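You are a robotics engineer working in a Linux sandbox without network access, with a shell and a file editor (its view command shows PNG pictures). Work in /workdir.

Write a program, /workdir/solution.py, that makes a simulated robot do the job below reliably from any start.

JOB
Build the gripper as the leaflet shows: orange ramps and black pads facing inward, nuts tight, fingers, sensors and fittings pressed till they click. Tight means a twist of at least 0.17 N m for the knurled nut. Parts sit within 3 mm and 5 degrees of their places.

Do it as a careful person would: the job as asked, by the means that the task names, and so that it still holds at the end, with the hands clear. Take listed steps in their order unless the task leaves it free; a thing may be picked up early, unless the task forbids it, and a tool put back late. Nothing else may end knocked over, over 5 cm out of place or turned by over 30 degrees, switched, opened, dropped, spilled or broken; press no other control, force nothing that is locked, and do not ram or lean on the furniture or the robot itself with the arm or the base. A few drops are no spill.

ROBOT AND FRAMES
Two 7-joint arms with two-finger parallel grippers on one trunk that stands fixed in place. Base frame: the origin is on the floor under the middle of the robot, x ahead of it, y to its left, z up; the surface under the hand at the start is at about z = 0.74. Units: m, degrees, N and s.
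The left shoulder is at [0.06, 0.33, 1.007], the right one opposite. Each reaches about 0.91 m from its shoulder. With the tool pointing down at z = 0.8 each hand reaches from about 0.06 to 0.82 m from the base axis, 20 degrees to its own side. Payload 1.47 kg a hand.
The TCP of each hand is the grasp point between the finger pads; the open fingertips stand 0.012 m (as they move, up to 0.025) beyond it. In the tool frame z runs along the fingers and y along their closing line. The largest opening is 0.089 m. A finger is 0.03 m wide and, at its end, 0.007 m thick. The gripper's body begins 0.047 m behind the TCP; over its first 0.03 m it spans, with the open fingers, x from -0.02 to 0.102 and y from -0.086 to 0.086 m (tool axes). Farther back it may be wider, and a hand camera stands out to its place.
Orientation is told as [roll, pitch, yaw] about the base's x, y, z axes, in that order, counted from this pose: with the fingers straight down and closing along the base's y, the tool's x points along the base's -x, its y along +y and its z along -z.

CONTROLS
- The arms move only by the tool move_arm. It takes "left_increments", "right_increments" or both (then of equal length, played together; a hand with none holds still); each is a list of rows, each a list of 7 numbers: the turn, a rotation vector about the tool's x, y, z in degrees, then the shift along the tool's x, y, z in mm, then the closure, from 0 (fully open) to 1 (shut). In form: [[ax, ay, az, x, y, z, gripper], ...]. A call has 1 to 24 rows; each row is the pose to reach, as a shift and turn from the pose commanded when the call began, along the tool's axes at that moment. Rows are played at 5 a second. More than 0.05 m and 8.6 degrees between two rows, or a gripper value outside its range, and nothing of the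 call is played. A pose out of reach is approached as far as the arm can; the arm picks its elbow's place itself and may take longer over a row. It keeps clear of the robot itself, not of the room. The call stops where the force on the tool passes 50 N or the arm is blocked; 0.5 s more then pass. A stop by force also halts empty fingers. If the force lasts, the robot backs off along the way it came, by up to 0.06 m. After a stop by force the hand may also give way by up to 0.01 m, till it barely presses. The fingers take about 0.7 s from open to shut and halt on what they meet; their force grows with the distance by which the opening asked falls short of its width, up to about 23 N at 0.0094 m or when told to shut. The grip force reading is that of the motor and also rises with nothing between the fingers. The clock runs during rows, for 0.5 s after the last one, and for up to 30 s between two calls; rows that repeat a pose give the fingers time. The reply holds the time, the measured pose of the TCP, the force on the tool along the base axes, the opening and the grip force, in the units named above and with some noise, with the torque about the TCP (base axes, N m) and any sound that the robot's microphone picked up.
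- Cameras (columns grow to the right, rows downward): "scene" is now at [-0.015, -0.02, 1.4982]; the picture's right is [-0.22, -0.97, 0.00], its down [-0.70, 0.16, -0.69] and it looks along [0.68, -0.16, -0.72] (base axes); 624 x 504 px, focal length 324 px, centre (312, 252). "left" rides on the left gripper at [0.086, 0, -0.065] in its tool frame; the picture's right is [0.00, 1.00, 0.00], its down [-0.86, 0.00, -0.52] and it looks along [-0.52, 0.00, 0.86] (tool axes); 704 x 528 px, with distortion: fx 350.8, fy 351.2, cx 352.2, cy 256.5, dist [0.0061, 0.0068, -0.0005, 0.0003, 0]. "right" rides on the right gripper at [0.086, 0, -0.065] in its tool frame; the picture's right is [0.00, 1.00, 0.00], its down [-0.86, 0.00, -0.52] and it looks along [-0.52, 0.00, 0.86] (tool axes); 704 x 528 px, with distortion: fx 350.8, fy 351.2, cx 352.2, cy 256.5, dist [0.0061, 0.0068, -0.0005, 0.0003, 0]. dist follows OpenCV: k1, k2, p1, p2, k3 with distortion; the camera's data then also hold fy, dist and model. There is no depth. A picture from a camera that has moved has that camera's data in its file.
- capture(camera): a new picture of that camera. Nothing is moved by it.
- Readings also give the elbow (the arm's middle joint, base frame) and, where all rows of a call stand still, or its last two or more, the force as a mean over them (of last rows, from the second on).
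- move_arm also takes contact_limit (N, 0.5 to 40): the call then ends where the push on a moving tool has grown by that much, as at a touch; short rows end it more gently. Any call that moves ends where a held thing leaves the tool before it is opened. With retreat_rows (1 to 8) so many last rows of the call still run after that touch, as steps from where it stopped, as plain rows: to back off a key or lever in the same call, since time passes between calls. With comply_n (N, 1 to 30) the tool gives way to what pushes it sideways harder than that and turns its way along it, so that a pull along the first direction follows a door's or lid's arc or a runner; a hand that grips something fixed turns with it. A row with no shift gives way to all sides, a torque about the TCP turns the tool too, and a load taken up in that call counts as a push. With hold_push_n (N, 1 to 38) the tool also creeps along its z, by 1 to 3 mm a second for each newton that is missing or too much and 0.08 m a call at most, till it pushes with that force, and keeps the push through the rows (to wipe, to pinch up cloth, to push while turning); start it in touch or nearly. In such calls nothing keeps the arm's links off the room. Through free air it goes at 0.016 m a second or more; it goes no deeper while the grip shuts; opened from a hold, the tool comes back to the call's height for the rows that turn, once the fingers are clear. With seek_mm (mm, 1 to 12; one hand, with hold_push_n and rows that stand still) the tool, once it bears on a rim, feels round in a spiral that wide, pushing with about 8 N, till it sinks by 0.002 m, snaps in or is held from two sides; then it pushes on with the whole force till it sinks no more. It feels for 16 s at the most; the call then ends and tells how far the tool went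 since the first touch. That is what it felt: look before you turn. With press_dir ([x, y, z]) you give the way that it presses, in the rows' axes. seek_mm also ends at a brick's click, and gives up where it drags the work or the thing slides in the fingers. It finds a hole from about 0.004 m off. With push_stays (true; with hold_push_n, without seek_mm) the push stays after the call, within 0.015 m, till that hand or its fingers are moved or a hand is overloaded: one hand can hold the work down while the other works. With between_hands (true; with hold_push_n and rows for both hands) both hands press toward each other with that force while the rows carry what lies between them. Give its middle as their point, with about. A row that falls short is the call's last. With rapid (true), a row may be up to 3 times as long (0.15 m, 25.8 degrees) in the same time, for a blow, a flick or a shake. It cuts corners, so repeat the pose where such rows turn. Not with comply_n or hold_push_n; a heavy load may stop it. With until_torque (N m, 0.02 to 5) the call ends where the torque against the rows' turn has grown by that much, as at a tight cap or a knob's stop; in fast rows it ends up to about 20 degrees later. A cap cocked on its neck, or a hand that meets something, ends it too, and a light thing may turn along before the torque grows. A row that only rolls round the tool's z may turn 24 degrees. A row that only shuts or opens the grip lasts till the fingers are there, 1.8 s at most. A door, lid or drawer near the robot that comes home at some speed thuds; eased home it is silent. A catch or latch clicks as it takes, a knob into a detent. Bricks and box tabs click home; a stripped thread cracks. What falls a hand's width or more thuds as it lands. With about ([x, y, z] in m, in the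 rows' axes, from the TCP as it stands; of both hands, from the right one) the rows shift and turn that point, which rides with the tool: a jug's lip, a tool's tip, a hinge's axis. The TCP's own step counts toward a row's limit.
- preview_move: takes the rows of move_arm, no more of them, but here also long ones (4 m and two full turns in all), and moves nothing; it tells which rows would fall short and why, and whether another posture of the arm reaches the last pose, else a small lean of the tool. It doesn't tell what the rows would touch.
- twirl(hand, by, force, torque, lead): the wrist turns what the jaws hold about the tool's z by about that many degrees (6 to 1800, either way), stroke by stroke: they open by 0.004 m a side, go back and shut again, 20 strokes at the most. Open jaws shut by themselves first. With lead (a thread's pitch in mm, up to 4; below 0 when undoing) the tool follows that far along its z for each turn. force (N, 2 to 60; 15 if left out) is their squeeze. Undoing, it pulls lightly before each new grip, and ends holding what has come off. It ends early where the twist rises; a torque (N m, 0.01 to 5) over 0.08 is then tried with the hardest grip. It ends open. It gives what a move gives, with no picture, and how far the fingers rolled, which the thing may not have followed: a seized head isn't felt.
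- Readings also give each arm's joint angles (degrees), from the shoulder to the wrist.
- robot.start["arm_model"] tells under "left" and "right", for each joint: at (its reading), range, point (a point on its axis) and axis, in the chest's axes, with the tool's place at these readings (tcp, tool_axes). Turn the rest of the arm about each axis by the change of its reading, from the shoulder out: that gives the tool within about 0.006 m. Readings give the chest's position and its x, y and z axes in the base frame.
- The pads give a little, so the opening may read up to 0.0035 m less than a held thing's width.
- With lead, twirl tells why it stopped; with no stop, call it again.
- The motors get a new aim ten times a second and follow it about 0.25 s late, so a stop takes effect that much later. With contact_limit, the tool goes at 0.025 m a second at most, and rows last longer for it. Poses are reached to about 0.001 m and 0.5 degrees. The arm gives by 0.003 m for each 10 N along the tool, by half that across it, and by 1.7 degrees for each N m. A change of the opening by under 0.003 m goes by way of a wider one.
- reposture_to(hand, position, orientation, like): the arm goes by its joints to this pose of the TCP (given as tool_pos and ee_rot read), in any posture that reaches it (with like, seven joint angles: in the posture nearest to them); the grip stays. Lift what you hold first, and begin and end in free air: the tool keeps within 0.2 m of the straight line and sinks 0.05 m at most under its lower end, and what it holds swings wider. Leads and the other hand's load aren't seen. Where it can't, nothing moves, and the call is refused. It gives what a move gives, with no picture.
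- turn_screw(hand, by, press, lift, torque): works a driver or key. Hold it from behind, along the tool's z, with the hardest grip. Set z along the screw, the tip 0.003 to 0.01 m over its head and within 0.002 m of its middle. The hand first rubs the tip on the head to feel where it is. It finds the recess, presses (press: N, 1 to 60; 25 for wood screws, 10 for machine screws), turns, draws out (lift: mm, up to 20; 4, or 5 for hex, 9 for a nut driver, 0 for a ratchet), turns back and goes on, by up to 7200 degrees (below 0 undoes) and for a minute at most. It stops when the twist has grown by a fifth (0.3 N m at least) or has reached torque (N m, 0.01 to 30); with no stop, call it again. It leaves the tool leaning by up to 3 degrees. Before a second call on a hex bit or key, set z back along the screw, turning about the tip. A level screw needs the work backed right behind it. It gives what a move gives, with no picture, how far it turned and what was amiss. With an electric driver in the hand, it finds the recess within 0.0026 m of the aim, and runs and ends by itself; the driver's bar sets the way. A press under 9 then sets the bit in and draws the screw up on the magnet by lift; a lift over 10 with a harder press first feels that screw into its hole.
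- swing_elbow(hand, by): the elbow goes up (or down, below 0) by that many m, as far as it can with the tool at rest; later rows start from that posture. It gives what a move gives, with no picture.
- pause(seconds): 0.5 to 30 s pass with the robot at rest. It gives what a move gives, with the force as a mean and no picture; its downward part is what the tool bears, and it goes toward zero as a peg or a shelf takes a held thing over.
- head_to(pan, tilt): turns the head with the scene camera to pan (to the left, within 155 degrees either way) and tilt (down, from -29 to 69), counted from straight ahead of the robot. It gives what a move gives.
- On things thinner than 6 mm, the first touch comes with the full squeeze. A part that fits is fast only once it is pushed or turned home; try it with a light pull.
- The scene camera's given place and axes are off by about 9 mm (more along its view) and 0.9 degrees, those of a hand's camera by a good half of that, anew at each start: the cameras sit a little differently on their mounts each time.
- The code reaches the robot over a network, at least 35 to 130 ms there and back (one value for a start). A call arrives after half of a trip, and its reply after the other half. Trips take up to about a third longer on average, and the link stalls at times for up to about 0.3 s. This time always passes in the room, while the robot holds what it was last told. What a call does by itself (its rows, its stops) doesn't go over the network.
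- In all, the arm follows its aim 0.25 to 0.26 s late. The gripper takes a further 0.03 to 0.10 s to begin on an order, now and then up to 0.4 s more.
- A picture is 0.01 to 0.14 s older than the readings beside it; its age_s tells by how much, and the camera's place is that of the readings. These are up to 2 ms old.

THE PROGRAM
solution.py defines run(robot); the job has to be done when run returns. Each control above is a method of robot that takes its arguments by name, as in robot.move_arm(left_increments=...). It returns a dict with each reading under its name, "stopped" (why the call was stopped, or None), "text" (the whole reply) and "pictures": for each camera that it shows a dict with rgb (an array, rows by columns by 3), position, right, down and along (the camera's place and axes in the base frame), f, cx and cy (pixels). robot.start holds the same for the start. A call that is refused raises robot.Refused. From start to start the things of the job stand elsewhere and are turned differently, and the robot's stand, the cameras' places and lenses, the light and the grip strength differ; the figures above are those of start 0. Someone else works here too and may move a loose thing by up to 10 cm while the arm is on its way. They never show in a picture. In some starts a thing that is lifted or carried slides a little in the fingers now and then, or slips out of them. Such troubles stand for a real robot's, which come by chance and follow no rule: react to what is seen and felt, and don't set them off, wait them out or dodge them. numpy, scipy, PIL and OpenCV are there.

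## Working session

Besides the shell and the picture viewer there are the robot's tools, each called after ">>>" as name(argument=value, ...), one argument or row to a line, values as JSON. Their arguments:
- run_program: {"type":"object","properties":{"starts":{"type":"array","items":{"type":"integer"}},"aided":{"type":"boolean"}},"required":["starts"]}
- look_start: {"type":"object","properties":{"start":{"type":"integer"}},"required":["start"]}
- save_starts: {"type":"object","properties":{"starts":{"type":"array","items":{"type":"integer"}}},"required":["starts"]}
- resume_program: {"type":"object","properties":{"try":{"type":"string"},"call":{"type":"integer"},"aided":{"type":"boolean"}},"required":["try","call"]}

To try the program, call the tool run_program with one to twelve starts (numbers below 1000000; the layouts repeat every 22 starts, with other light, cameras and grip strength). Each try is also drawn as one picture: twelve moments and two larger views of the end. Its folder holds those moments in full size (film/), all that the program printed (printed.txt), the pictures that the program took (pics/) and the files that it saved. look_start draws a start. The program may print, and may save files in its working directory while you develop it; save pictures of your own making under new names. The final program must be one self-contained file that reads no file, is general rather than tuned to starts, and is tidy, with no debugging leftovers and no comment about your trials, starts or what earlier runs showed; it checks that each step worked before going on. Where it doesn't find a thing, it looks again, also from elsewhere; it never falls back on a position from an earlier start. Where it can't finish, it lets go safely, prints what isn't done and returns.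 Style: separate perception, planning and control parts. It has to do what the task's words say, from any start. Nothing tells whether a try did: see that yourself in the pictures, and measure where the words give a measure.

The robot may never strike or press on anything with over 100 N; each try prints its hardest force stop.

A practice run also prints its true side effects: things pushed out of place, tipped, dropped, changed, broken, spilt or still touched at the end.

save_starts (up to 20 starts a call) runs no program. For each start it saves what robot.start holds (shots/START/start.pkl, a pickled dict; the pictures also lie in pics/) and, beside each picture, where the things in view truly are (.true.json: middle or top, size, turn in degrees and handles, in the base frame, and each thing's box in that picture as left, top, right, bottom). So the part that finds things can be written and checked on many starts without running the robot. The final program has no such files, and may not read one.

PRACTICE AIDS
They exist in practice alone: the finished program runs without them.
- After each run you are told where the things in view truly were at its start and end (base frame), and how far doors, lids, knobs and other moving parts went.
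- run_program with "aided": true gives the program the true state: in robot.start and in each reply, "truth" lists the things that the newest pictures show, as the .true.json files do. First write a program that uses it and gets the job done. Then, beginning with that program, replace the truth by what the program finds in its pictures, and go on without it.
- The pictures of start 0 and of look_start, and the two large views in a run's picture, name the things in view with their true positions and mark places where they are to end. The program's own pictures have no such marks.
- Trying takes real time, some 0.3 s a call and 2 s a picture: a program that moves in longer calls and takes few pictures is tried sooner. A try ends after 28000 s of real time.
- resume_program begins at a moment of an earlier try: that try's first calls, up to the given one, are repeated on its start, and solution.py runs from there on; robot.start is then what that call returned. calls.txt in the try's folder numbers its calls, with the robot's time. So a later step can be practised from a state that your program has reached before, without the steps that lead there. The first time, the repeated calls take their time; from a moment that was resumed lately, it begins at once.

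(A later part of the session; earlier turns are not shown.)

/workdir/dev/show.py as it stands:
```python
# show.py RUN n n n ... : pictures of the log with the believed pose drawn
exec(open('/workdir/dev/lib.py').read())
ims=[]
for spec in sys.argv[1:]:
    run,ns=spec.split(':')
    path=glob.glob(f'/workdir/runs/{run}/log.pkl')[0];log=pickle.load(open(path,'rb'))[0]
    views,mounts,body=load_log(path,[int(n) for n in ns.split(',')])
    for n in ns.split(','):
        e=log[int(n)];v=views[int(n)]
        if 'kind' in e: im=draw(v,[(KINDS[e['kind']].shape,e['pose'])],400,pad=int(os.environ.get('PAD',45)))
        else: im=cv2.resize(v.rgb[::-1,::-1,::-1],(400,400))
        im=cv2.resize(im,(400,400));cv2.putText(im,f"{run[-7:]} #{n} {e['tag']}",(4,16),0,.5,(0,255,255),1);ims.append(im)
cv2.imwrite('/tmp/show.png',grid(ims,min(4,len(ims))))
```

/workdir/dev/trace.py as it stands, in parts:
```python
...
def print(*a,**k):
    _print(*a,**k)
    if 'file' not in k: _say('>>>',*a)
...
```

>>> run_program(
  starts=[1,2,3,6,8,9,10,11],
  aided=true,
)

```text
start 1: the program ran to its end; ended at 1466 s after 599 calls; force stops 0; side effects: none; picture: runs/029_start1/film.png
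truly, at the start (base frame, m): brass piston middle [0.616, 0.082, 0.752], turned 30.0 degrees; guide bar middle [0.523, -0.011, 0.757], turned -90.0 degrees; sliding jaw middle [0.754, 0.125, 0.758], turned -105.0 degrees; spacer bush middle [0.554, 0.182, 0.748], turned -11.0 degrees; sliding jaw middle [0.562, -0.157, 0.758], turned -142.0 degrees; spacer bush middle [0.71, 0.139, 0.748], turned -170.0 degrees; gripper finger middle [0.818, -0.01, 0.766], turned 168.0 degrees; knurled nut middle [0.65, 0.242, 0.748], turned -133.0 degrees; jaw sensor middle [0.505, 0.103, 0.754], turned -64.0 degrees; blue air fitting middle [0.504, 0.146, 0.753], turned -148.0 degrees; gripper finger middle [0.674, -0.139, 0.766], turned -87.0 degrees; knurled nut middle [0.832, -0.186, 0.748], turned -30.0 degrees; jaw sensor middle [0.587, -0.012, 0.754], turned -36.0 degrees; red air fitting middle [0.584, 0.032, 0.753], turned -178.0 degrees; yellow fuse plug middle [0.6, -0.36, 0.753], turned -90.0 degrees; brown fuse plug middle [0.535, -0.42, 0.753], turned -90.0 degrees
truly, at the end (base frame, m): brass piston middle [0.68, 0.01, 0.804], turned 45.0 degrees; guide bar middle [0.68, 0.009, 0.811], turned -90.0 degrees; sliding jaw middle [0.68, -0.02, 0.81], turned -90.0 degrees; gripper finger middle [0.68, 0.041, 0.841], turned 90.0 degrees; knurled nut middle [0.68, 0.086, 0.822], turned -171.0 degrees; jaw sensor middle [0.64, 0.066, 0.798], turned -91.0 degrees; blue air fitting middle [0.64, 0.029, 0.797], turned -88.0 degrees; gripper finger middle [0.68, -0.022, 0.841], turned -90.0 degrees; knurled nut middle [0.68, -0.066, 0.822], turned -41.0 degrees; jaw sensor middle [0.64, -0.046, 0.798], turned -90.0 degrees; red air fitting middle [0.64, -0.009, 0.797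], turned 121.0 degrees; retaining bar middle [0.535, -0.61, 0.761], turned -90.0 degrees; brown fuse plug middle [0.535, -0.42, 0.753], turned -90.0 degrees; red fuse plug middle [0.6, -0.42, 0.753], turned -90.0 degrees; yellow fuse plug middle [0.6, -0.36, 0.753], turned -90.0 degrees; orange relay middle [0.67, -0.42, 0.76], turned -90.0 degrees
guide bar: the left hand was held up: stopped in row 19 (left hand): the held thing left the tool; the commanded pose is now the measured one
guide bar: the left hand was held up: stopped in row 5 (left hand): the held thing left the tool; the commanded pose is now the measured one
guide bar: the fingers met something on their way to the part
guide bar: the left hand was held up: stopped in row 14 (left hand): the held thing left the tool; the commanded pose is now the measured one
The gripper is built.
real 1522 cpu 98

start 2: the program ran to its end; ended at 958 s after 356 calls; force stops 0; side effects: none; picture: runs/029_start2/film.png
truly, at the start (base frame, m): brass piston middle [0.696, -0.133, 0.752], turned -156.0 degrees; guide bar middle [0.487, -0.064, 0.757], turned -99.0 degrees; sliding jaw middle [0.697, -0.045, 0.758], turned -163.0 degrees; spacer bush middle [0.614, 0.029, 0.748], turned 122.0 degrees; sliding jaw middle [0.681, -0.386, 0.758], turned 28.0 degrees; spacer bush middle [0.774, 0.031, 0.748], turned -25.0 degrees; gripper finger middle [0.819, 0.135, 0.766], turned 48.0 degrees; knurled nut middle [0.476, 0.123, 0.748], turned -34.0 degrees; jaw sensor middle [0.651, -0.281, 0.754], turned 136.0 degrees; blue air fitting middle [0.59, 0.111, 0.753], turned 8.0 degrees; gripper finger middle [0.544, -0.286, 0.766], turned 40.0 degrees; knurled nut middle [0.451, -0.275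, 0.748], turned -80.0 degrees; jaw sensor middle [0.555, -0.185, 0.754], turned 73.0 degrees; red air fitting middle [0.682, 0.08, 0.753], turned -84.0 degrees
truly, at the end (base frame, m): guide bar middle [0.629, -0.091, 0.811], turned -90.0 degrees; spacer bush middle [0.63, -0.015, 0.8], turned 106.0 degrees; gripper finger middle [0.63, -0.121, 0.841], turned -90.0 degrees; knurled nut middle [0.63, -0.014, 0.822], turned -86.0 degrees; jaw sensor middle [0.59, -0.034, 0.798], turned 90.0 degrees; blue air fitting middle [0.59, -0.071, 0.797], turned 53.0 degrees; gripper finger middle [0.63, -0.06, 0.841], turned 90.0 degrees; knurled nut middle [0.63, -0.166, 0.822], turned -87.0 degrees; red air fitting middle [0.59, -0.109, 0.797], turned -40.0 degrees; brown fuse plug middle [0.485, -0.52, 0.753], turned -90.0 degrees; red fuse plug middle [0.55, -0.52, 0.753], turned -90.0 degrees; yellow fuse plug middle [0.55, -0.46, 0.753], turned -90.0 degrees; retaining bar middle [0.485, -0.71, 0.761], turned -90.0 degrees; orange relay middle [0.62, -0.52, 0.76], turned -90.0 degrees; blue relay middle [0.62, -0.46, 0.76], turned -90.0 degrees; orange relay middle [0.695, -0.52, 0.76], turned -90.0 degrees
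The gripper is built.
real 993 cpu 39

start 3: the program ran to its end; ended at 1195 s after 400 calls; force stops 0; side effects: none; picture: runs/029_start3/film.png
truly, at the start (base frame, m): brass piston middle [0.464, 0.105, 0.752], turned -66.0 degrees; guide bar middle [0.526, 0.003, 0.743], turned -88.0 degrees; sliding jaw middle [0.51, 0.167, 0.758], turned -103.0 degrees; spacer bush middle [0.699, -0.178, 0.748], turned 8.0 degrees; sliding jaw middle [0.67, -0.102, 0.758], turned -127.0 degrees; spacer bush middle [0.731, -0.014, 0.748], turned 63.0 degrees; gripper finger middle [0.706, 0.084, 0.766], turned -48.0 degrees; knurled nut middle [0.611, -0.093, 0.748], turned 171.0 degrees; jaw sensor middle [0.595, 0.146, 0.754], turned 132.0 degrees; blue air fitting middle [0.459, 0.226, 0.753], turned -165.0 degrees; gripper finger middle [0.588, -0.217, 0.766], turned -1.0 degrees; knurled nut middle [0.723, -0.069, 0.748], turned 64.0 degrees; jaw sensor middle [0.729, 0.028, 0.754], turned 122.0 degrees; red air fitting middle [0.591, -0.179, 0.753], turned 53.0 degrees; yellow fuse plug middle [0.55, -0.36, 0.753], turned -90.0 degrees; brown fuse plug middle [0.485, -0.42, 0.753], turned -90.0 degrees
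truly, at the end (base frame, m): guide bar middle [0.63, 0.009, 0.811], turned -90.0 degrees; gripper finger middle [0.63, -0.022, 0.841], turned -90.0 degrees; knurled nut middle [0.63, 0.086, 0.822], turned -155.0 degrees; jaw sensor middle [0.59, -0.046, 0.798], turned 89.0 degrees; blue air fitting middle [0.59, 0.029, 0.797], turned 120.0 degrees; gripper finger middle [0.63, 0.041, 0.841], turned 90.0 degrees; knurled nut middle [0.63, -0.066, 0.822], turned 112.0 degrees; red air fitting middle [0.59, -0.009, 0.797], turned -51.0 degrees; retaining bar middle [0.485, -0.61, 0.761], turned -90.0 degrees; brown fuse plug middle [0.485, -0.42, 0.753], turned -90.0 degrees; red fuse plug middle [0.55, -0.42, 0.753], turned -90.0 degrees; orange relay middle [0.62, -0.42, 0.76], turned -90.0 degrees; yellow fuse plug middle [0.55, -0.36, 0.753], turned -90.0 degrees; blue relay middle [0.62, -0.36, 0.76], turned -90.0 degrees; orange relay middle [0.695, -0.42, 0.76], turned -90.0 degrees; battery cover middle [0.685, 0.7, 0.749], turned -90.0 degrees
The gripper is built.
real 1258 cpu 132

start 6: the program ran to its end; ended at 1244 s after 446 calls; force stops 0; side effects: none; picture: runs/029_start6/film.png
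truly, at the start (base frame, m): brass piston middle [0.69, 0.201, 0.752], turned -153.0 degrees; guide bar middle [0.48, 0.01, 0.757], turned -90.0 degrees; sliding jaw middle [0.535, 0.136, 0.758], turned 131.0 degrees; spacer bush middle [0.649, -0.165, 0.748], turned 107.0 degrees; sliding jaw middle [0.553, -0.247, 0.758], turned 39.0 degrees; spacer bush middle [0.715, -0.038, 0.748], turned 179.0 degrees; gripper finger middle [0.529, 0.045, 0.766], turned 107.0 degrees; knurled nut middle [0.596, 0.116, 0.748], turned 31.0 degrees; jaw sensor middle [0.717, 0.121, 0.754], turned 20.0 degrees; blue air fitting middle [0.67, -0.113, 0.753], turned -167.0 degrees; gripper finger middle [0.589, -0.098, 0.766], turned 108.0 degrees; knurled nut middle [0.778, -0.291, 0.748], turned -64.0 degrees; jaw sensor middle [0.637, 0.187, 0.754], turned -103.0 degrees; red air fitting middle [0.684, -0.171, 0.753], turned 86.0 degrees; yellow fuse plug middle [0.55, -0.36, 0.753], turned -90.0 degrees; blue relay middle [0.62, -0.36, 0.76], turned -90.0 degrees
truly, at the end (base frame, m): guide bar middle [0.63, 0.01, 0.811], turned -90.0 degrees; gripper finger middle [0.63, -0.022, 0.841], turned -90.0 degrees; knurled nut middle [0.63, 0.086, 0.822], turned -49.0 degrees; jaw sensor middle [0.59, -0.046, 0.799], turned 90.0 degrees; blue air fitting middle [0.59, 0.029, 0.797], turned -137.0 degrees; gripper finger middle [0.63, 0.041, 0.841], turned 90.0 degrees; knurled nut middle [0.63, -0.066, 0.822], turned -44.0 degrees; jaw sensor middle [0.59, 0.066, 0.798], turned -90.0 degrees; red air fitting middle [0.59, -0.009, 0.797], turned 56.0 degrees; retaining bar middle [0.485, -0.61, 0.761], turned -90.0 degrees; brown fuse plug middle [0.485, -0.42, 0.753],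 turned -90.0 degrees; red fuse plug middle [0.55, -0.42, 0.753], turned -90.0 degrees; orange relay middle [0.62, -0.42, 0.76], turned -90.0 degrees; yellow fuse plug middle [0.55, -0.36, 0.753], turned -90.0 degrees; blue relay middle [0.62, -0.36, 0.76], turned -90.0 degrees; orange relay middle [0.695, -0.42, 0.76], turned -90.0 degrees
right jaw: the part has shifted in the fingers
The gripper is built.
real 1312 cpu 114

start 8: the program ran to its end; ended at 1018 s after 376 calls; force stops 0; side effects: none; picture: runs/029_start8/film.png
truly, at the start (base frame, m): brass piston middle [0.471, 0.032, 0.752], turned -71.0 degrees; guide bar middle [0.489, -0.099, 0.757], turned -91.0 degrees; sliding jaw middle [0.571, 0.035, 0.758], turned -5.0 degrees; spacer bush middle [0.72, -0.032, 0.748], turned -101.0 degrees; sliding jaw middle [0.483, -0.246, 0.758], turned -13.0 degrees; spacer bush middle [0.596, -0.279, 0.748], turned 65.0 degrees; gripper finger middle [0.542, 0.079, 0.766], turned -160.0 degrees; knurled nut middle [0.724, 0.104, 0.748], turned 174.0 degrees; jaw sensor middle [0.73, -0.18, 0.754], turned -67.0 degrees; blue air fitting middle [0.627, 0.044, 0.753], turned 0.0 degrees; gripper finger middle [0.692, -0.078, 0.766], turned -100.0 degrees; knurled nut middle [0.683, -0.21, 0.748], turned -106.0 degrees; jaw sensor middle [0.698, 0.028, 0.754], turned 137.0 degrees; red air fitting middle [0.659, -0.269, 0.753], turned 163.0 degrees; yellow fuse plug middle [0.55, -0.46, 0.753], turned -90.0 degrees; blue relay middle [0.62, -0.46, 0.76], turned -90.0 degrees
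truly, at the end (base frame, m): brass piston middle [0.63, -0.09, 0.804], turned -87.0 degrees; guide bar middle [0.63, -0.09, 0.811], turned -90.0 degrees; sliding jaw middle [0.63, -0.119, 0.81], turned -90.0 degrees; gripper finger middle [0.63, -0.06, 0.841], turned 90.0 degrees; knurled nut middle [0.63, -0.166, 0.822], turned 136.0 degrees; jaw sensor middle [0.59, -0.034, 0.798], turned -90.0 degrees; blue air fitting middle [0.59, -0.071, 0.797], turned -74.0 degrees; gripper finger middle [0.63, -0.121, 0.841], turned -90.0 degrees; knurled nut middle [0.63, -0.014, 0.822], turned -89.0 degrees; jaw sensor middle [0.59, -0.146, 0.798], turned 90.0 degrees; red air fitting middle [0.59, -0.109, 0.797], turned 133.0 degrees; brown fuse plug middle [0.485, -0.52, 0.753], turned -90.0 degrees; red fuse plug middle [0.55, -0.52, 0.753], turned -90.0 degrees; yellow fuse plug middle [0.55, -0.46, 0.753], turned -90.0 degrees; retaining bar middle [0.485, -0.71, 0.761], turned -90.0 degrees; orange relay middle [0.62, -0.52, 0.76], turned -90.0 degrees
The gripper is built.
real 1103 cpu 59

start 9: the program ran to its end; ended at 1158 s after 399 calls; force stops 0; side effects: none; picture: runs/029_start9/film.png
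truly, at the start (base frame, m): brass piston middle [0.523, -0.264, 0.752], turned -114.0 degrees; guide bar middle [0.484, -0.031, 0.757], turned -90.0 degrees; sliding jaw middle [0.434, 0.124, 0.758], turned 169.0 degrees; spacer bush middle [0.707, 0.075, 0.748], turned 19.0 degrees; sliding jaw middle [0.598, -0.292, 0.758], turned -32.0 degrees; spacer bush middle [0.67, -0.348, 0.748], turned 79.0 degrees; gripper finger middle [0.585, 0.1, 0.766], turned 79.0 degrees; knurled nut middle [0.5, 0.119, 0.748], turned -99.0 degrees; jaw sensor middle [0.539, 0.05, 0.754], turned 153.0 degrees; blue air fitting middle [0.662, 0.188, 0.753], turned 148.0 degrees; gripper finger middle [0.732, -0.061, 0.766], turned -147.0 degrees; knurled nut middle [0.66, -0.168, 0.748], turned -106.0 degrees; jaw sensor middle [0.69, -0.089, 0.754], turned -162.0 degrees; red air fitting middle [0.589, -0.134, 0.753], turned -21.0 degrees; yellow fuse plug middle [0.55, -0.41, 0.753], turned -90.0 degrees; blue relay middle [0.62, -0.41, 0.76], turned -90.0 degrees
truly, at the end (base frame, m): brass piston middle [0.63, -0.04, 0.804], turned -98.0 degrees; guide bar middle [0.629, -0.04, 0.811], turned -90.0 degrees; sliding jaw middle [0.63, -0.069, 0.81], turned -90.0 degrees; sliding jaw middle [0.63, -0.01, 0.81], turned 90.0 degrees; gripper finger middle [0.63, -0.009, 0.841], turned 90.0 degrees; knurled nut middle [0.63, 0.036, 0.822], turned -123.0 degrees; jaw sensor middle [0.59, 0.016, 0.798], turned 90.0 degrees; blue air fitting middle [0.59, -0.021, 0.797], turned 177.0 degrees; gripper finger middle [0.63, -0.071, 0.841], turned -91.0 degrees; knurled nut middle [0.63, -0.116, 0.822], turned -44.0 degrees; jaw sensor middle [0.59, -0.096, 0.798], turned -90.0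 degrees; red air fitting middle [0.59, -0.059, 0.797], turned 115.0 degrees; retaining bar middle [0.485, -0.66, 0.761], turned -90.0 degrees; brown fuse plug middle [0.485, -0.47, 0.753], turned -90.0 degrees; red fuse plug middle [0.55, -0.47, 0.753], turned -90.0 degrees; yellow fuse plug middle [0.55, -0.41, 0.753], turned -90.0 degrees
right jaw: the fingers didn't close on the part
The gripper is built.
real 1225 cpu 156

start 10: the program ran to its end; ended at 944 s after 338 calls; force stops 0; side effects: none; picture: runs/029_start10/film.png
truly, at the start (base frame, m): brass piston middle [0.666, 0.023, 0.752], turned 25.0 degrees; guide bar middle [0.473, -0.068, 0.757], turned -86.0 degrees; sliding jaw middle [0.76, -0.108, 0.758], turned 145.0 degrees; spacer bush middle [0.695, -0.19, 0.748], turned -175.0 degrees; sliding jaw middle [0.535, -0.039, 0.758], turned -13.0 degrees; spacer bush middle [0.561, 0.105, 0.748], turned 123.0 degrees; gripper finger middle [0.541, -0.132, 0.766], turned -52.0 degrees; knurled nut middle [0.554, 0.048, 0.748], turned 179.0 degrees; jaw sensor middle [0.763, -0.014, 0.754], turned -27.0 degrees; blue air fitting middle [0.524, 0.131, 0.753], turned 173.0 degrees; gripper finger middle [0.711, -0.231, 0.766], turned -166.0 degrees; knurled nut middle [0.746, -0.175, 0.748], turned -116.0 degrees; jaw sensor middle [0.634, 0.131, 0.754], turned 128.0 degrees; red air fitting middle [0.719, -0.351, 0.753], turned 146.0 degrees; yellow fuse plug middle [0.55, -0.46, 0.753], turned -90.0 degrees; brown fuse plug middle [0.485, -0.52, 0.753], turned -90.0 degrees
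truly, at the end (base frame, m): guide bar middle [0.63, -0.09, 0.811], turned -90.0 degrees; gripper finger middle [0.63, -0.121, 0.841], turned -90.0 degrees; knurled nut middle [0.63, -0.014, 0.822], turned 139.0 degrees; gripper finger middle [0.63, -0.06, 0.841], turned 90.0 degrees; knurled nut middle [0.63, -0.166, 0.822], turned -126.0 degrees; brown fuse plug middle [0.485, -0.52, 0.753], turned -90.0 degrees; red fuse plug middle [0.55, -0.52, 0.753], turned -90.0 degrees; yellow fuse plug middle [0.55, -0.46, 0.753], turned -90.0 degrees; retaining bar middle [0.485, -0.71, 0.761], turned -90.0 degrees; orange relay middle [0.62, -0.52, 0.76], turned -90.0 degrees; blue relay middle [0.62, -0.46, 0.76], turned -90.0 degrees; orange relay middle [0.695, -0.52, 0.76], turned -90.0 degrees; battery cover middle [0.685, 0.6, 0.749], turned -90.0 degrees; blue relay middle [0.695, -0.46, 0.76], turned -90.0 degrees; green encoder battery middle [0.73, 0.44, 0.752], turned -90.0 degrees; brass thumb nut middle [0.815, 0.46, 0.748], turned -90.0 degrees
The gripper is built.
real 980 cpu 52

start 11: the program ran to its end; ended at 2364 s after 1085 calls; force stops 0; side effects: none; picture: runs/029_start11/film.png
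truly, at the start (base frame, m): brass piston middle [0.487, 0.244, 0.752], turned -100.0 degrees; guide bar middle [0.48, 0.01, 0.757], turned -90.0 degrees; sliding jaw middle [0.7, -0.022, 0.758], turned -151.0 degrees; spacer bush middle [0.552, -0.177, 0.748], turned 53.0 degrees; sliding jaw middle [0.63, -0.15, 0.758], turned 55.0 degrees; spacer bush middle [0.736, -0.065, 0.748], turned -142.0 degrees; gripper finger middle [0.562, 0.191, 0.766], turned 113.0 degrees; knurled nut middle [0.61, 0.127, 0.748], turned -45.0 degrees; jaw sensor middle [0.71, 0.16, 0.754], turned -47.0 degrees; blue air fitting middle [0.622, 0.246, 0.753], turned 126.0 degrees; gripper finger middle [0.542, -0.076, 0.766], turned 68.0 degrees; knurled nut middle [0.649, -0.094, 0.748], turned -65.0 degrees; jaw sensor middle [0.702, 0.057, 0.754], turned 169.0 degrees; red air fitting middle [0.476, -0.155, 0.753], turned -173.0 degrees; yellow fuse plug middle [0.55, -0.36, 0.753], turned -90.0 degrees; blue relay middle [0.62, -0.36, 0.76], turned -90.0 degrees
truly, at the end (base frame, m): brass piston middle [0.63, 0.01, 0.804], turned -115.0 degrees; guide bar middle [0.63, 0.009, 0.811], turned -90.0 degrees; spacer bush middle [0.63, 0.086, 0.8], turned 53.0 degrees; sliding jaw middle [0.63, 0.039, 0.81], turned 90.0 degrees; gripper finger middle [0.562, 0.191, 0.766], turned 113.0 degrees; knurled nut middle [0.63, 0.086, 0.822], turned 150.0 degrees; jaw sensor middle [0.59, 0.066, 0.798], turned -89.0 degrees; blue air fitting middle [0.59, 0.029, 0.797], turned 82.0 degrees; gripper finger middle [0.542, -0.076, 0.766], turned 68.0 degrees; knurled nut middle [0.63, -0.066, 0.822], turned -132.0 degrees; jaw sensor middle [0.702, 0.057, 0.754], turned 169.0 degrees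; red air fitting middle [0.59, -0.009, 0.797], turned -98.0 degrees; retaining bar middle [0.485, -0.61, 0.761], turned -90.0 degrees; brown fuse plug middle [0.485, -0.42, 0.753], turned -90.0 degrees; red fuse plug middle [0.55, -0.42, 0.753], turned -90.0 degrees; orange relay middle [0.62, -0.42, 0.76], turned -90.0 degrees
blue fitting: the part isn't where it was
blue fitting: no such part is in sight
right sensor: the fingers met something on their way to the part
right sensor: the fingers met something on their way to the part
right sensor: the fingers met something on their way to the part
right sensor: the fingers met something on their way to the part
right sensor: the fingers met something on their way to the part
right sensor: the fingers met something on their way to the part
right sensor: the fingers met something on their way to the part
right sensor: the fingers met something on their way to the part
right sensor: the fingers met something on their way to the part
right sensor: the fingers met something on their way to the part
right sensor: the fingers met something on their way to the part
right sensor: the fingers met something on their way to the part
right sensor: the fingers met something on their way to the part
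right sensor: the fingers met something on their way to the part
Not done: right sensor, left finger, right finger
real 2536 cpu 151
```

```bash
cd /workdir && awk '/MOVE blue/{f=1} f' runs/029_start11/trace.txt | grep -v "reposture" | head -60 | cut -c1-220
```

```text
 768.1 MOVE blue fitting: left blue fitting at [ -8.28 236.33  13.  ] up1.00 w16/26 lean0 u0 way st492/537 roll2/53 -> seat
 780.8    locate #59 NONE d[0. 0.] a0.0 like -0.40 edge 0.00 j[-37  42  56 101 -40  59   4]
 780.8 >>> blue fitting: the part isn't where it was
 845.6    seated #75 blue fitting n7 None
 845.6 MAP 16 views (to #75) body [629.94   9.74 739.84] 0.00: 5/6 []
 909.7    seated #87 blue fitting n7 None
 909.7 MAP 28 views (to #87) body [629.94   9.74 739.84] 0.00: 5/6 []
 909.7 >>> blue fitting: no such part is in sight
 980.0    seated #103 blue fitting n7 None
 980.0 MAP 16 views (to #103) body [629.94   9.74 739.84] 0.00: 6/6 []
 980.0 MOVE blue fitting: left blue fitting at [-72.8  212.77  13.  ] up1.00 w16/26 lean0 u6 way st430/375 roll-40/-6 -> [-160.  120.    0.]
 999.8    locate #104  d[0.18 0.12] a0.0 like 0.87 edge 0.81 j[-47  34  64 117 -39  54 -37]
1006.2    grip 16.0 g27.1 F[0.9 0.2 0.2]
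1006.2    imprint #105 shift[-0.65 -0.    0.  ] weight 12 self 0.97
1012.8    held #106 blue fitting  0.0 best 0.97 at0 0.97 other 0.48
1015.9      l move_arm {'contact_limit': 3} rel.goal [-1.19 -0.45  0.12] F[-0.8 -1.1  0.8] w16.0 g26.6 stopped in row 12 (left hand): TOUCH 
1019.4 MOVE blue fitting: right blue fitting at [-160.  120.   13.] up1.00 w16/26 lean0 u0 way st540/567 roll6/57 -> seat
1031.6    locate #107  d[-1.19 -0.33] a0.0 like 0.91 edge 0.84 j[-105  -41  145   88   26   60  -32]
1038.1    grip 15.2 g27.0 F[-0.4 -0.4  0.1]
1038.1    imprint #108 shift[-0.16  0.   -0.  ] weight 32 self 0.96
1045.4    held #109 blue fitting  0.0 best 0.70 at0 0.70 other 0.37
1048.5      r move_arm {'contact_limit': 6} rel.goal [-0.26 -0.04 -0.2 ] F[-0.8 -0.3 -0.4] w15.2 g26.8 stopped in row 5 (right hand): TOUCH {'heard': 'snap'}
1051.6    seated #110 blue fitting n1 d[ 0.03  0.15 -0.  ] a0.0 edge 0.89
1051.6 MOVE red fitting: left red fitting at [-153.5  -165.08   13.  ] up1.00 w16/26 lean0 u0 way st564/556 roll-3/56 -> seat
1064.8    locate #111  d[-0.04  0.51] a0.0 like 0.89 edge 0.81 j[-106  -45  146   80   27   62  -40]
1070.9    grip 15.5 g27.1 F[-0.4  0.2 -0.3]
1070.9    imprint #112 shift[ 0.09 -0.    0.  ] weight 33 self 0.95
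1078.8    held #113 red fitting  0.0 best 0.91 at0 0.91 other 0.40
1081.8      l move_arm {'contact_limit': 6} rel.goal [ 0.35 -0.24  4.8 ] F[-0.2 -0.4 -0.3] w15.5 g27.0 stopped in row 5 (left hand): TOUCH 
1083.4      l move_arm {'contact_limit': 12} rel.goal [0.15 0.06 0.1 ] F[-6.8  1.2  8.3] w15.5 g26.1  {'heard': 'snap'}
1087.8    seated #114 red fitting n1 d[-0.15 -0.13 -0.  ] a0.0 edge 0.89
1087.8 MOVE left sensor: left sensor at [ 80.05 150.35  14.  ] up1.00 w14/24 lean0 u0 way st596/519 roll78/49 -> seat
1099.2    locate #115  d[-0.27 -0.48] a0.8 like 0.94 edge 1.00 j[ -9  56  41  66 -36  70  72]
1106.5    grip 14.2 g27.2 F[-0.1 -0.7 -0.4]
1106.5    imprint #116 shift[-0.67  0.    0.  ] weight 30 self 0.98
1114.0    held #117 sensor  0.0 best 0.82 at0 0.82 other 0.34
1116.7      l move_arm {'contact_limit': 6} rel.goal [ 0.15 -0.24  5.4 ] F[-1.4 -0.3  0. ] w14.2 g26.8 stopped in row 4 (left hand): TOUCH 
1118.0      l move_arm {'contact_limit': 12} rel.goal [ 0.05 -0.54  5.1 ] F[-1.4  0.   0.5] w14.2 g26.6 stopped in row 4 (left hand): TOUCH 
1121.0      l move_arm {'seek_mm': 3} rel.goal [-1.15 -0.04 -0.5 ] F[-0.2 -1.   1.6] w14.2 g27.1 stopped in row 4 (left hand): it sank and bears again, or is held from two sides {'the left tool went since the first touch
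1121.0    held #118 sensor  0.0 best 0.63 at0 0.63 other 0.31
1122.3      l move_arm {'contact_limit': 8} rel.goal [-1.15 -0.04 -0.5 ] F[-3.3  1.3  6.5] w14.2 g26.7  
1126.5    seated #119 left sensor n1 d[-0.84  0.03  0.  ] a1.0 edge 0.88
1126.5 MOVE right sensor: left sensor at [71.9  47.65 14.  ] up1.00 w14/24 lean0 u0 way st621/577 roll-53/58 -> seat
1131.0    locate #120  d[-0.04  0.44] a1.5 like 0.96 edge 1.00 j[  0  69  58  50 -53  82 -58]
1135.5      l move_arm {'contact_limit': 4} rel.aim [  0.8    0.53 -61.25] F[ 0.6 -0.1  0.4] w24.2 g0.2 stopped in row 18 (left hand): TOUCH 
1136.6      l move_arm {'contact_limit': 3} rel.aim [1.2  0.07 0.05] F[0.4 0.2 0.9] w24.2 g0.4 stopped in row 3 (left hand): TOUCH 
1136.6   avoid left [71.86 48.09 33.93] ()
1142.1 >>> right sensor: the fingers met something on their way to the part
1206.2    seated #136 right sensor n7 None
1206.2 MAP 16 views (to #136) body [629.94   9.74 739.84] 0.00: 3/3 []
1206.2 MOVE right sensor: left sensor at [71.98 47.68 14.  ] up1.00 w14/24 lean0 u0 way st621/577 roll127/58 -> seat
1223.6    locate #137  d[-0.04 -0.87] a1.3 like 0.97 edge 0.99 j[-140  -63  140   50   36   76   91]
1228.0      l move_arm {'contact_limit': 4} rel.aim [ -4.41   0.77 -60.24] F[0.3 0.5 0.9] w23.8 g0.1 stopped in row 18 (left hand): TOUCH 
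1229.3      l move_arm {'contact_limit': 3} rel.aim [-1.78  1.25  0.19] F[-0.3  0.   0.6] w23.8 g0.3 stopped in row 3 (left hand): TOUCH 
1229.3   avoid left [71.94 46.81 33.92] ()
1234.8 >>> right sensor: the fingers met something on their way to the part
1299.7    seated #153 right sensor n7 None
1299.7 MAP 16 views (to #153) body [629.94   9.74 739.84] 0.00: 3/3 []
1299.7 MOVE right sensor: left sensor at [72.22 47.69 14.  ] up1.00 w14/24 lean0 u0 way st622/577 roll-54/58 -> seat
1316.4    locate #154  d[-0.29  0.1 ] a0.4 like 0.94 edge 1.00 j[-139  -63  139   50   37   77  -90]
```

```bash
cd /workdir && awk '/MOVE guide/{f=1} /MOVE left nut/{f=0} f' runs/029_start1/trace.txt | grep -v "reposture" | cut -c1-240; echo; grep -B8 -A12 ">>> right jaw" runs/029_start6/trace.txt | grep -v reposture | cut -c1-220; echo; grep -B8 -A10 ">>> right jaw" runs/029_start9/trace.txt | grep -v reposture| cut -c1-220
```

```text
 324.5 MOVE guide bar: left guide bar at [-157.44  -20.95   16.95] up1.00 w36/46 lean1 u0 way st495/626 roll-30/-40 -> seat
 336.1    locate #48  d[-0.09 -0.2 ] a0.0 like 0.98 edge 0.99 j[-106  -36  135  101   29   55  -72]
 342.3    grip 35.9 g27.8 F[-0.3  0.5  0.6]
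 342.3    imprint #49 shift[-0.29  0.   -0.  ] weight 80 self 1.00
 347.0      l move_arm {'contact_limit': 10} rel.goal [-158.32  -20.58   11.64] F[0.5 0.4 0.2] w0.2 g22.0 stopped in row 19 (left hand): the held thing left the tool 
 347.0 >>> guide bar: the left hand was held up: stopped in row 19 (left hand): the held thing left the tool; the commanded pose is now the measured one
 414.2    seated #65 guide bar n7 None
 414.2 MAP 16 views (to #65) body [680.02   9.78 739.99] -0.00: 9/9 [('guide bar', [-173.0, -21.0, 12.0], np.float64(0.83))]
 414.2 MOVE guide bar: left guide bar at [-173.42  -20.82   12.24] up0.83 w36/43 lean11 u-65 way st497/569 roll-17/-50 -> [-148.64 -170.97   10.08]
 433.7    locate #66  d[-0.23  0.12] a0.1 like 0.97 edge 0.95 j[-102  -36  142  102   18   43  -52]
 440.0    grip 35.5 g27.7 F[ 1.1  0.2 -0.4]
 440.0    imprint #67 shift[-0.2  0.   0. ] weight 61 self 0.98
 446.7    held #68 guide bar  0.0 best 0.77 at0 0.77 other 0.30
 449.8      l move_arm {'contact_limit': 3} rel.goal [ 0.28  0.2  -0.28] F[-0.7 -0.3  0.1] w35.5 g26.8 stopped in row 12 (left hand): TOUCH 
 453.4 MOVE guide bar: left guide bar at [-150. -170.    3.] up1.00 w36/46 lean0 u0 way st603/626 roll-56/-40 -> seat
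 469.1    locate #69  d[ 1.23 -1.65] a0.3 like 0.95 edge 1.00 j[-114  -55  145   64   31   69  -93]
 475.6    grip 36.0 g28.0 F[-0.8 -0.1 -0.4]
 475.6    imprint #70 shift[-0.41 -0.    0.  ] weight 80 self 1.00
 481.7      l move_arm {} rel.goal [-137.22  -98.11   34.4 ] F[2.5 2.8 0.3] w0.1 g22.6 stopped in row 5 (left hand): the held thing left the tool {'heard': 'thud'}
 481.7 >>> guide bar: the left hand was held up: stopped in row 5 (left hand): the held thing left the tool; the commanded pose is now the measured one
 546.6    seated #86 guide bar n7 None
 546.6 MAP 16 views (to #86) body [680.02   9.78 739.99] -0.00: 9/9 []
 546.6 MOVE guide bar: left guide bar at [-138.52 -120.94    3.  ] up1.00 w36/46 lean0 u0 way st577/626 roll-67/-40 -> seat
 569.9    locate #87  d[0.34 0.15] a0.1 like 0.94 edge 0.99 j[ 10  58  54  74 -46  71 -67]
 574.5      l move_arm {'contact_limit': 4} rel.aim [  4.84  -1.5  -58.29] F[-0.2  0.8  1.6] w46.5 g0.0 stopped in row 19 (left hand): TOUCH 
 575.9      l move_arm {'contact_limit': 3} rel.aim [ 2.66 -1.89 -0.35] F[-1.1  0.   0.5] w46.5 g0.1 stopped in row 4 (left hand): TOUCH 
 575.9   avoid left [-138.18 -120.79   25.22] ()
 581.4 >>> guide bar: the fingers met something on their way to the part
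 649.1    seated #103 guide bar n7 None
 649.1 MAP 16 views (to #103) body [680.02   9.78 739.99] -0.00: 9/9 []
 649.1 MOVE guide bar: left guide bar at [-163.71 -171.89    3.  ] up1.00 w36/46 lean0 u0 way st595/626 roll-62/-40 -> seat
 669.0    locate #104  d[-0.06  0.11] a0.0 like 0.95 edge 1.00 j[-112  -55  144   66   31   68 -100]
 675.3    grip 36.2 g27.6 F[0.4 1.  0.9]
 675.3    imprint #105 shift[-0.02 -0.    0.  ] weight 81 self 1.00
 678.7      l move_arm {'contact_limit': 10} rel.goal [-163.72 -171.25  -20.7 ] F[-0.6  0.6 -0.3] w0.0 g20.2 stopped in row 14 (left hand): the held thing left the tool 
 678.7 >>> guide bar: the left hand was held up: stopped in row 14 (left hand): the held thing left the tool; the commanded pose is now the measured one
 746.1    seated #121 guide bar n7 None
 746.1 MAP 16 views (to #121) body [680.02   9.78 739.99] -0.00: 9/9 []
 746.1 MOVE guide bar: left guide bar at [-166.68 -168.51    3.  ] up1.00 w36/46 lean0 u0 way st591/626 roll-59/-40 -> seat
 767.0    locate #122  d[ 0.06 -0.08] a0.0 like 0.96 edge 1.00 j[-110  -53  143   70   31   67  -97]
 773.5    grip 35.9 g28.0 F[0.4 0.3 0.6]
 773.5    imprint #123 shift[-0.33 -0.   -0.  ] weight 80 self 1.00
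 781.2    held #124 guide bar  0.0 best 0.89 at0 0.89 other 0.31
 785.4      l move_arm {'contact_limit': 6} rel.goal [ 0.48 -0.05  0.1 ] F[-1.1  0.7  2.5] w35.9 g27.9  
 789.7    seated #125 guide bar n1 d[ 0.46 -0.24  0.  ] a0.1 edge 0.95

 156.2      l move_arm {'contact_limit': 6} rel.goal [-0.24  0.24 -0.01] F[-0.1  0.   1.2] w12.1 g27.0 stopped in row 5 (left hand): TOUCH 
 159.4    seated #27 left jaw n1 d[-0.23  0.47  0.  ] a0.3 edge 0.87
 159.4 MOVE right jaw: right jaw at [ -76.81 -256.77   18.5 ] up1.00 w12/22 lean0 u0 way st427/576 roll-5/141 -> seat
 176.0    locate #28  d[-0.23 -0.01] a0.2 like 0.78 edge 0.74 j[-48  30  62 118 -34  52  -5]
 182.5    grip 11.8 g26.7 F[ 1.   0.6 -0.1]
 182.5    imprint #29 shift[ 0.1 -0.   0. ] weight 29 self 0.83
 193.3    held #30 jaw SLID None best 0.36 at0 0.36 other 0.27
 193.3 >>> right jaw: the part has shifted in the fingers
 194.7      r move_arm {'contact_limit': 15} rel.goal [-0.16  0.45 20.91] F[ 0.   0.7 -0.7] w11.8 g27.0  
 199.4    held #31 jaw  0.0 best 0.79 at0 0.79 other 0.27
 202.7      r move_arm {'contact_limit': 3} rel.goal [ 0.44 -0.13 -0.09] F[ 0.8 -0.2  0.3] w11.8 g26.8 stopped in row 12 (right hand): TOUCH 
 275.6    seated #47 right jaw n7 None
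 275.6 MAP 16 views (to #47) body [630.05   9.99 739.45] 0.02: 12/12 []
 275.6 MOVE right jaw: left jaw at [-159.76 -160.2    18.5 ] up1.00 w12/22 lean0 u0 way st558/598 roll50/-35 -> seat
 301.4    locate #48  d[0.04 0.32] a1.0 like 0.86 edge 0.87 j[-109  -42  150   81   23   62   14]
 308.0    grip 11.9 g27.1 F[-0.7 -0.7  0.6]
 308.0    imprint #49 shift[ 0.14 -0.   -0.  ] weight 32 self 0.87

 141.6    imprint #24 shift[0. 0. 0.] weight 21 self 0.74
 151.2    held #25 jaw  0.0 best 0.46 at0 0.46 other 0.43
 154.3      r move_arm {'contact_limit': 6} rel.goal [-0.11  0.85  0.3 ] F[-0.8 -1.6  2.4] w11.8 g27.9  
 158.6    seated #26 left jaw n1 d[-0.19  0.83  0.  ] a0.3 edge 0.85
 158.6 MOVE right jaw: right jaw at [-196.01  163.74   18.5 ] up1.00 w12/22 lean0 u0 way st511/555 roll85/-43 -> seat
 171.7    locate #27  d[0.41 0.48] a0.8 like 0.99 edge 0.88 j[ 15  39  45  95 -31  59  81]
 177.8    grip 0.2 g21.5 F[-0.2  0.7 -0.6]
 177.8   avoid right [-198.36  164.76   42.38] ()
 183.7 >>> right jaw: the fingers didn't close on the part
 249.8    seated #43 right jaw n7 None
 249.8 MAP 16 views (to #43) body [630.02 -40.28 739.65] 0.01: 12/12 []
 249.8 MOVE right jaw: right jaw at [-156.35  243.02   18.5 ] up1.00 w12/22 lean0 u0 way st597/555 roll77/-43 -> seat
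 272.5    locate #44  d[ 0.09 -0.04] a0.1 like 0.94 edge 0.79 j[ 32  54  36  64 -31  71  68]
 278.6    grip 11.5 g27.8 F[ 0.1 -0.2  0.4]
 278.6    imprint #45 shift[-0.02 -0.    0.  ] weight 42 self 0.86
 287.1    held #46 jaw  0.0 best 0.81 at0 0.81 other 0.52
 290.3      r move_arm {'contact_limit': 6} rel.goal [ 0.38  0.12 -0.1 ] F[-1.2 -1.4  3.8] w11.5 g27.5  
```

```bash
cd /workdir && grep -H "SLID" runs/029_*/trace.txt | cut -c1-140; cat runs/029_*/trace.txt | grep " held #" | sed 's/.*held #[0-9]* //' | awk '{k=$1; n=NF; a=$(n-2); o=$n; c[k]++; if(!(k in m)||a<m[k])m[k]=a; if(!(k in d)||a-o<d[k])d[k]=a-o; s[k]+=a} END{for(k in c)print k,c[k],"min at0",m[k],"mean",s[k]/c[k],"min margin",d[k]}'; python - <<'EOF'
import numpy as np,glob
np.set_printoptions(precision=2,suppress=True)
a=np.vstack([np.load(f) for f in glob.glob('runs/029_*/inn.npy')]);print(len(a),'innov rms',a[:,:6].std(0),'mean',a[:,:6].mean(0),'p99',np.percentile(abs(a[:,:6]),99,axis=0),'doubt',np.median(a[:,6:],0))
k=a[:,6]<.45;print(k.sum(),a[k,:6].std(0))
EOF
grep -h "imprint" runs/029_*/trace.txt | sed 's/.*shift\[ *//' | awk '{print $1}' | sort -g | awk '{a[NR]=$1}END{print a[1],a[int(NR*.05)],a[int(NR/2)],a[int(NR*.95)],a[NR]}'; grep -h "seated.* n1 " runs/029_*/trace.txt | awk '{print $NF}' | sort -g | head -5 | tr '\n' ' '; grep -n "capture\|move_arm" runs/029_start11/calls.txt | awk -F'[ :]+' '$0~/113[0-7]\./' | head; ls runs/029_start11/film
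```

```text
runs/029_start1/trace.txt:1446.8    held #165 finger SLID 7.25 best 0.82 at0 0.69 other 0.71
runs/029_start10/trace.txt: 264.4    held #41 bush SLID 1.5 best 0.63 at0 0.35 other 0.42
runs/029_start6/trace.txt: 125.1    held #22 piston SLID -1.0 best 0.76 at0 0.57 other 0.46
runs/029_start6/trace.txt: 193.3    held #30 jaw SLID None best 0.36 at0 0.36 other 0.27
runs/029_start8/trace.txt: 243.0    held #37 bush SLID -1.0 best 0.57 at0 0.29 other 0.43
runs/029_start8/trace.txt: 802.4    held #66 blue fitting SLID -0.75 best 0.56 at0 0.44 other 0.40
finger 22 min at0 0.59 mean 0.777727 min margin -0.02
guide 11 min at0 0.45 mean 0.856364 min margin 0.12
nut 23 min at0 0.61 mean 0.857826 min margin 0.43
red 11 min at0 0.54 mean 0.816364 min margin 0.14
jaw 20 min at0 0.36 mean 0.707 min margin 0.03
piston 11 min at0 0.57 mean 0.767273 min margin 0.05
bush 29 min at0 0.29 mean 0.856897 min margin -0.14
sensor 31 min at0 0.53 mean 0.735161 min margin 0.16
blue 11 min at0 0.44 mean 0.812727 min margin 0.04
1758 innov rms [0.88 0.84 0.96 0.13 0.13 0.14] mean [ 0.05 -0.01 -0.01  0.   -0.01 -0.01] p99 [2.59 2.5  3.   0.35 0.35 0.37] doubt [0.36 0.33 0.42 0.07 0.08 0.07]
1102 [0.76 0.79 0.83 0.13 0.13 0.14]
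-1.12 -0.9 -0.09 0.32 1.13
0.67 0.69 0.70 0.71 0.75 424:424 1131.0 s move_arm
425:425 1131.1 s capture
426:426 1135.5 s move_arm
427:427 1136.6 s move_arm
428:428 1137.9 s move_arm
00_0s.png
01_49s.png
02_112s.png
03_188s.png
04_293s.png
05_541s.png
06_818s.png
07_1069s.png
08_1316s.png
09_1621s.png
10_1996s.png
11_2364s.png
```

```bash
cd /workdir && grep -B7 -A3 "held #165" runs/029_start1/trace.txt | cut -c1-200; grep -B4 -A3 "held #41 " runs/029_start10/trace.txt | cut -c1-200;  grep -B4 -A2 "held #37 " runs/029_start8/trace.txt | cut -c1-200; PAD=25 python dev/show.py 029_start1:163,164,165 029_start10:39,40,41 029_start6:29,30
```

```text
1418.9      l move_arm {'contact_limit': 6} rel.goal [ 0.18  0.21 -0.39] F[-1.   1.1  4. ] w22.0 g27.6  {'heard': 'snap'}
1423.3    seated #162 left finger n1 d[ 0.37 -0.02  0.  ] a1.1 edge 0.70
1423.3 MOVE right finger: right finger at [  -6.18 -148.92   26.  ] up1.00 w22/32 lean0 u0 way st567/622 roll128/139 -> seat
1430.1      l reposture_to {} F[ 0.2 -0.1  1. ] w32.2 g0.1  
1433.8    locate #163  d[0.01 0.08] a0.5 like 0.92 edge 0.85 j[ -9  49  39  78 -32  64 122]
1440.0    grip 22.0 g28.4 F[ 0.1 -0.4  0.5]
1440.0    imprint #164 shift[-0.59  0.    0.  ] weight 25 self 0.89
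1446.8    held #165 finger SLID 7.25 best 0.82 at0 0.69 other 0.71
1450.3      r move_arm {'contact_limit': 6} rel.goal [-0.32  0.06 -2.36] F[-0.5  0.4 -0.4] w22.0 g28.2  
1453.1      r move_arm {'contact_limit': 15} rel.goal [ 0.28  0.56 -7.46] F[-4.4 -2.8 11. ] w22.0 g28.2  {'heard': 'snap'}
1457.5    seated #166 right finger n1 d[ 0.07 -0.6   0.  ] a0.1 edge 0.91
 249.9    held #40 bush  0.0 best 0.95 at0 0.95 other 0.32
 253.3      r move_arm {'contact_limit': 6} rel.goal [ 0.48  0.41 22.2 ] F[ 0.  -0.5  1.2] w15.4 g27.6 stopped in row 7 (right hand): TOUCH 
 254.7      r move_arm {'contact_limit': 12} rel.goal [ 0.08 -0.09 21.8 ] F[ 0.1 -0.3  0.3] w15.4 g28.1 stopped in row 4 (right hand): TOUCH 
 264.4      r move_arm {'seek_mm': 3} rel.goal [-1.02 -2.39 -0.6 ] F[0.1 1.  0. ] w15.0 g28.2 stopped in row 4 (right hand): it sank and bears again, or is held from two sides {'the right tool went si
 264.4    held #41 bush SLID 1.5 best 0.63 at0 0.35 other 0.42
 265.7      r move_arm {'contact_limit': 8} rel.goal [-0.32 -2.29 -2.  ] F[-1.9 -0.7  3.9] w15.0 g28.1  
 268.9    seated #42 right bush n1 d[ 0.75 -0.06  0.  ] a0.0 edge 0.93
 268.9 MOVE guide bar: right guide bar at [-156.6    22.24   17.05] up1.00 w36/46 lean1 u22 way st400/539 roll-41/-46 -> seat
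 229.7    held #36 bush  0.0 best 0.96 at0 0.96 other 0.28
 233.4      r move_arm {'contact_limit': 6} rel.goal [ 0.18  0.21 22.6 ] F[ 0.  -1.2  0.2] w15.6 g27.6 stopped in row 7 (right hand): TOUCH 
 234.8      r move_arm {'contact_limit': 12} rel.goal [ 0.08  0.21 21.8 ] F[-0.3  0.2  0.5] w15.6 g28.6 stopped in row 3 (right hand): TOUCH 
 243.0      r move_arm {'seek_mm': 3} rel.goal [-0.12 -0.39 -0.3 ] F[0.2 0.7 0.8] w15.0 g27.7 stopped in row 4 (right hand): it sank and bears again, or is held from two sides {'the right tool went si
 243.0    held #37 bush SLID -1.0 best 0.57 at0 0.29 other 0.43
 244.6      r move_arm {'contact_limit': 8} rel.goal [ 0.08 -0.29  0.6 ] F[-1.5 -1.1  6.6] w15.0 g27.9  
 248.9    seated #38 left bush n1 d[-0.01 -0.91  0.  ] a0.0 edge 0.88
```

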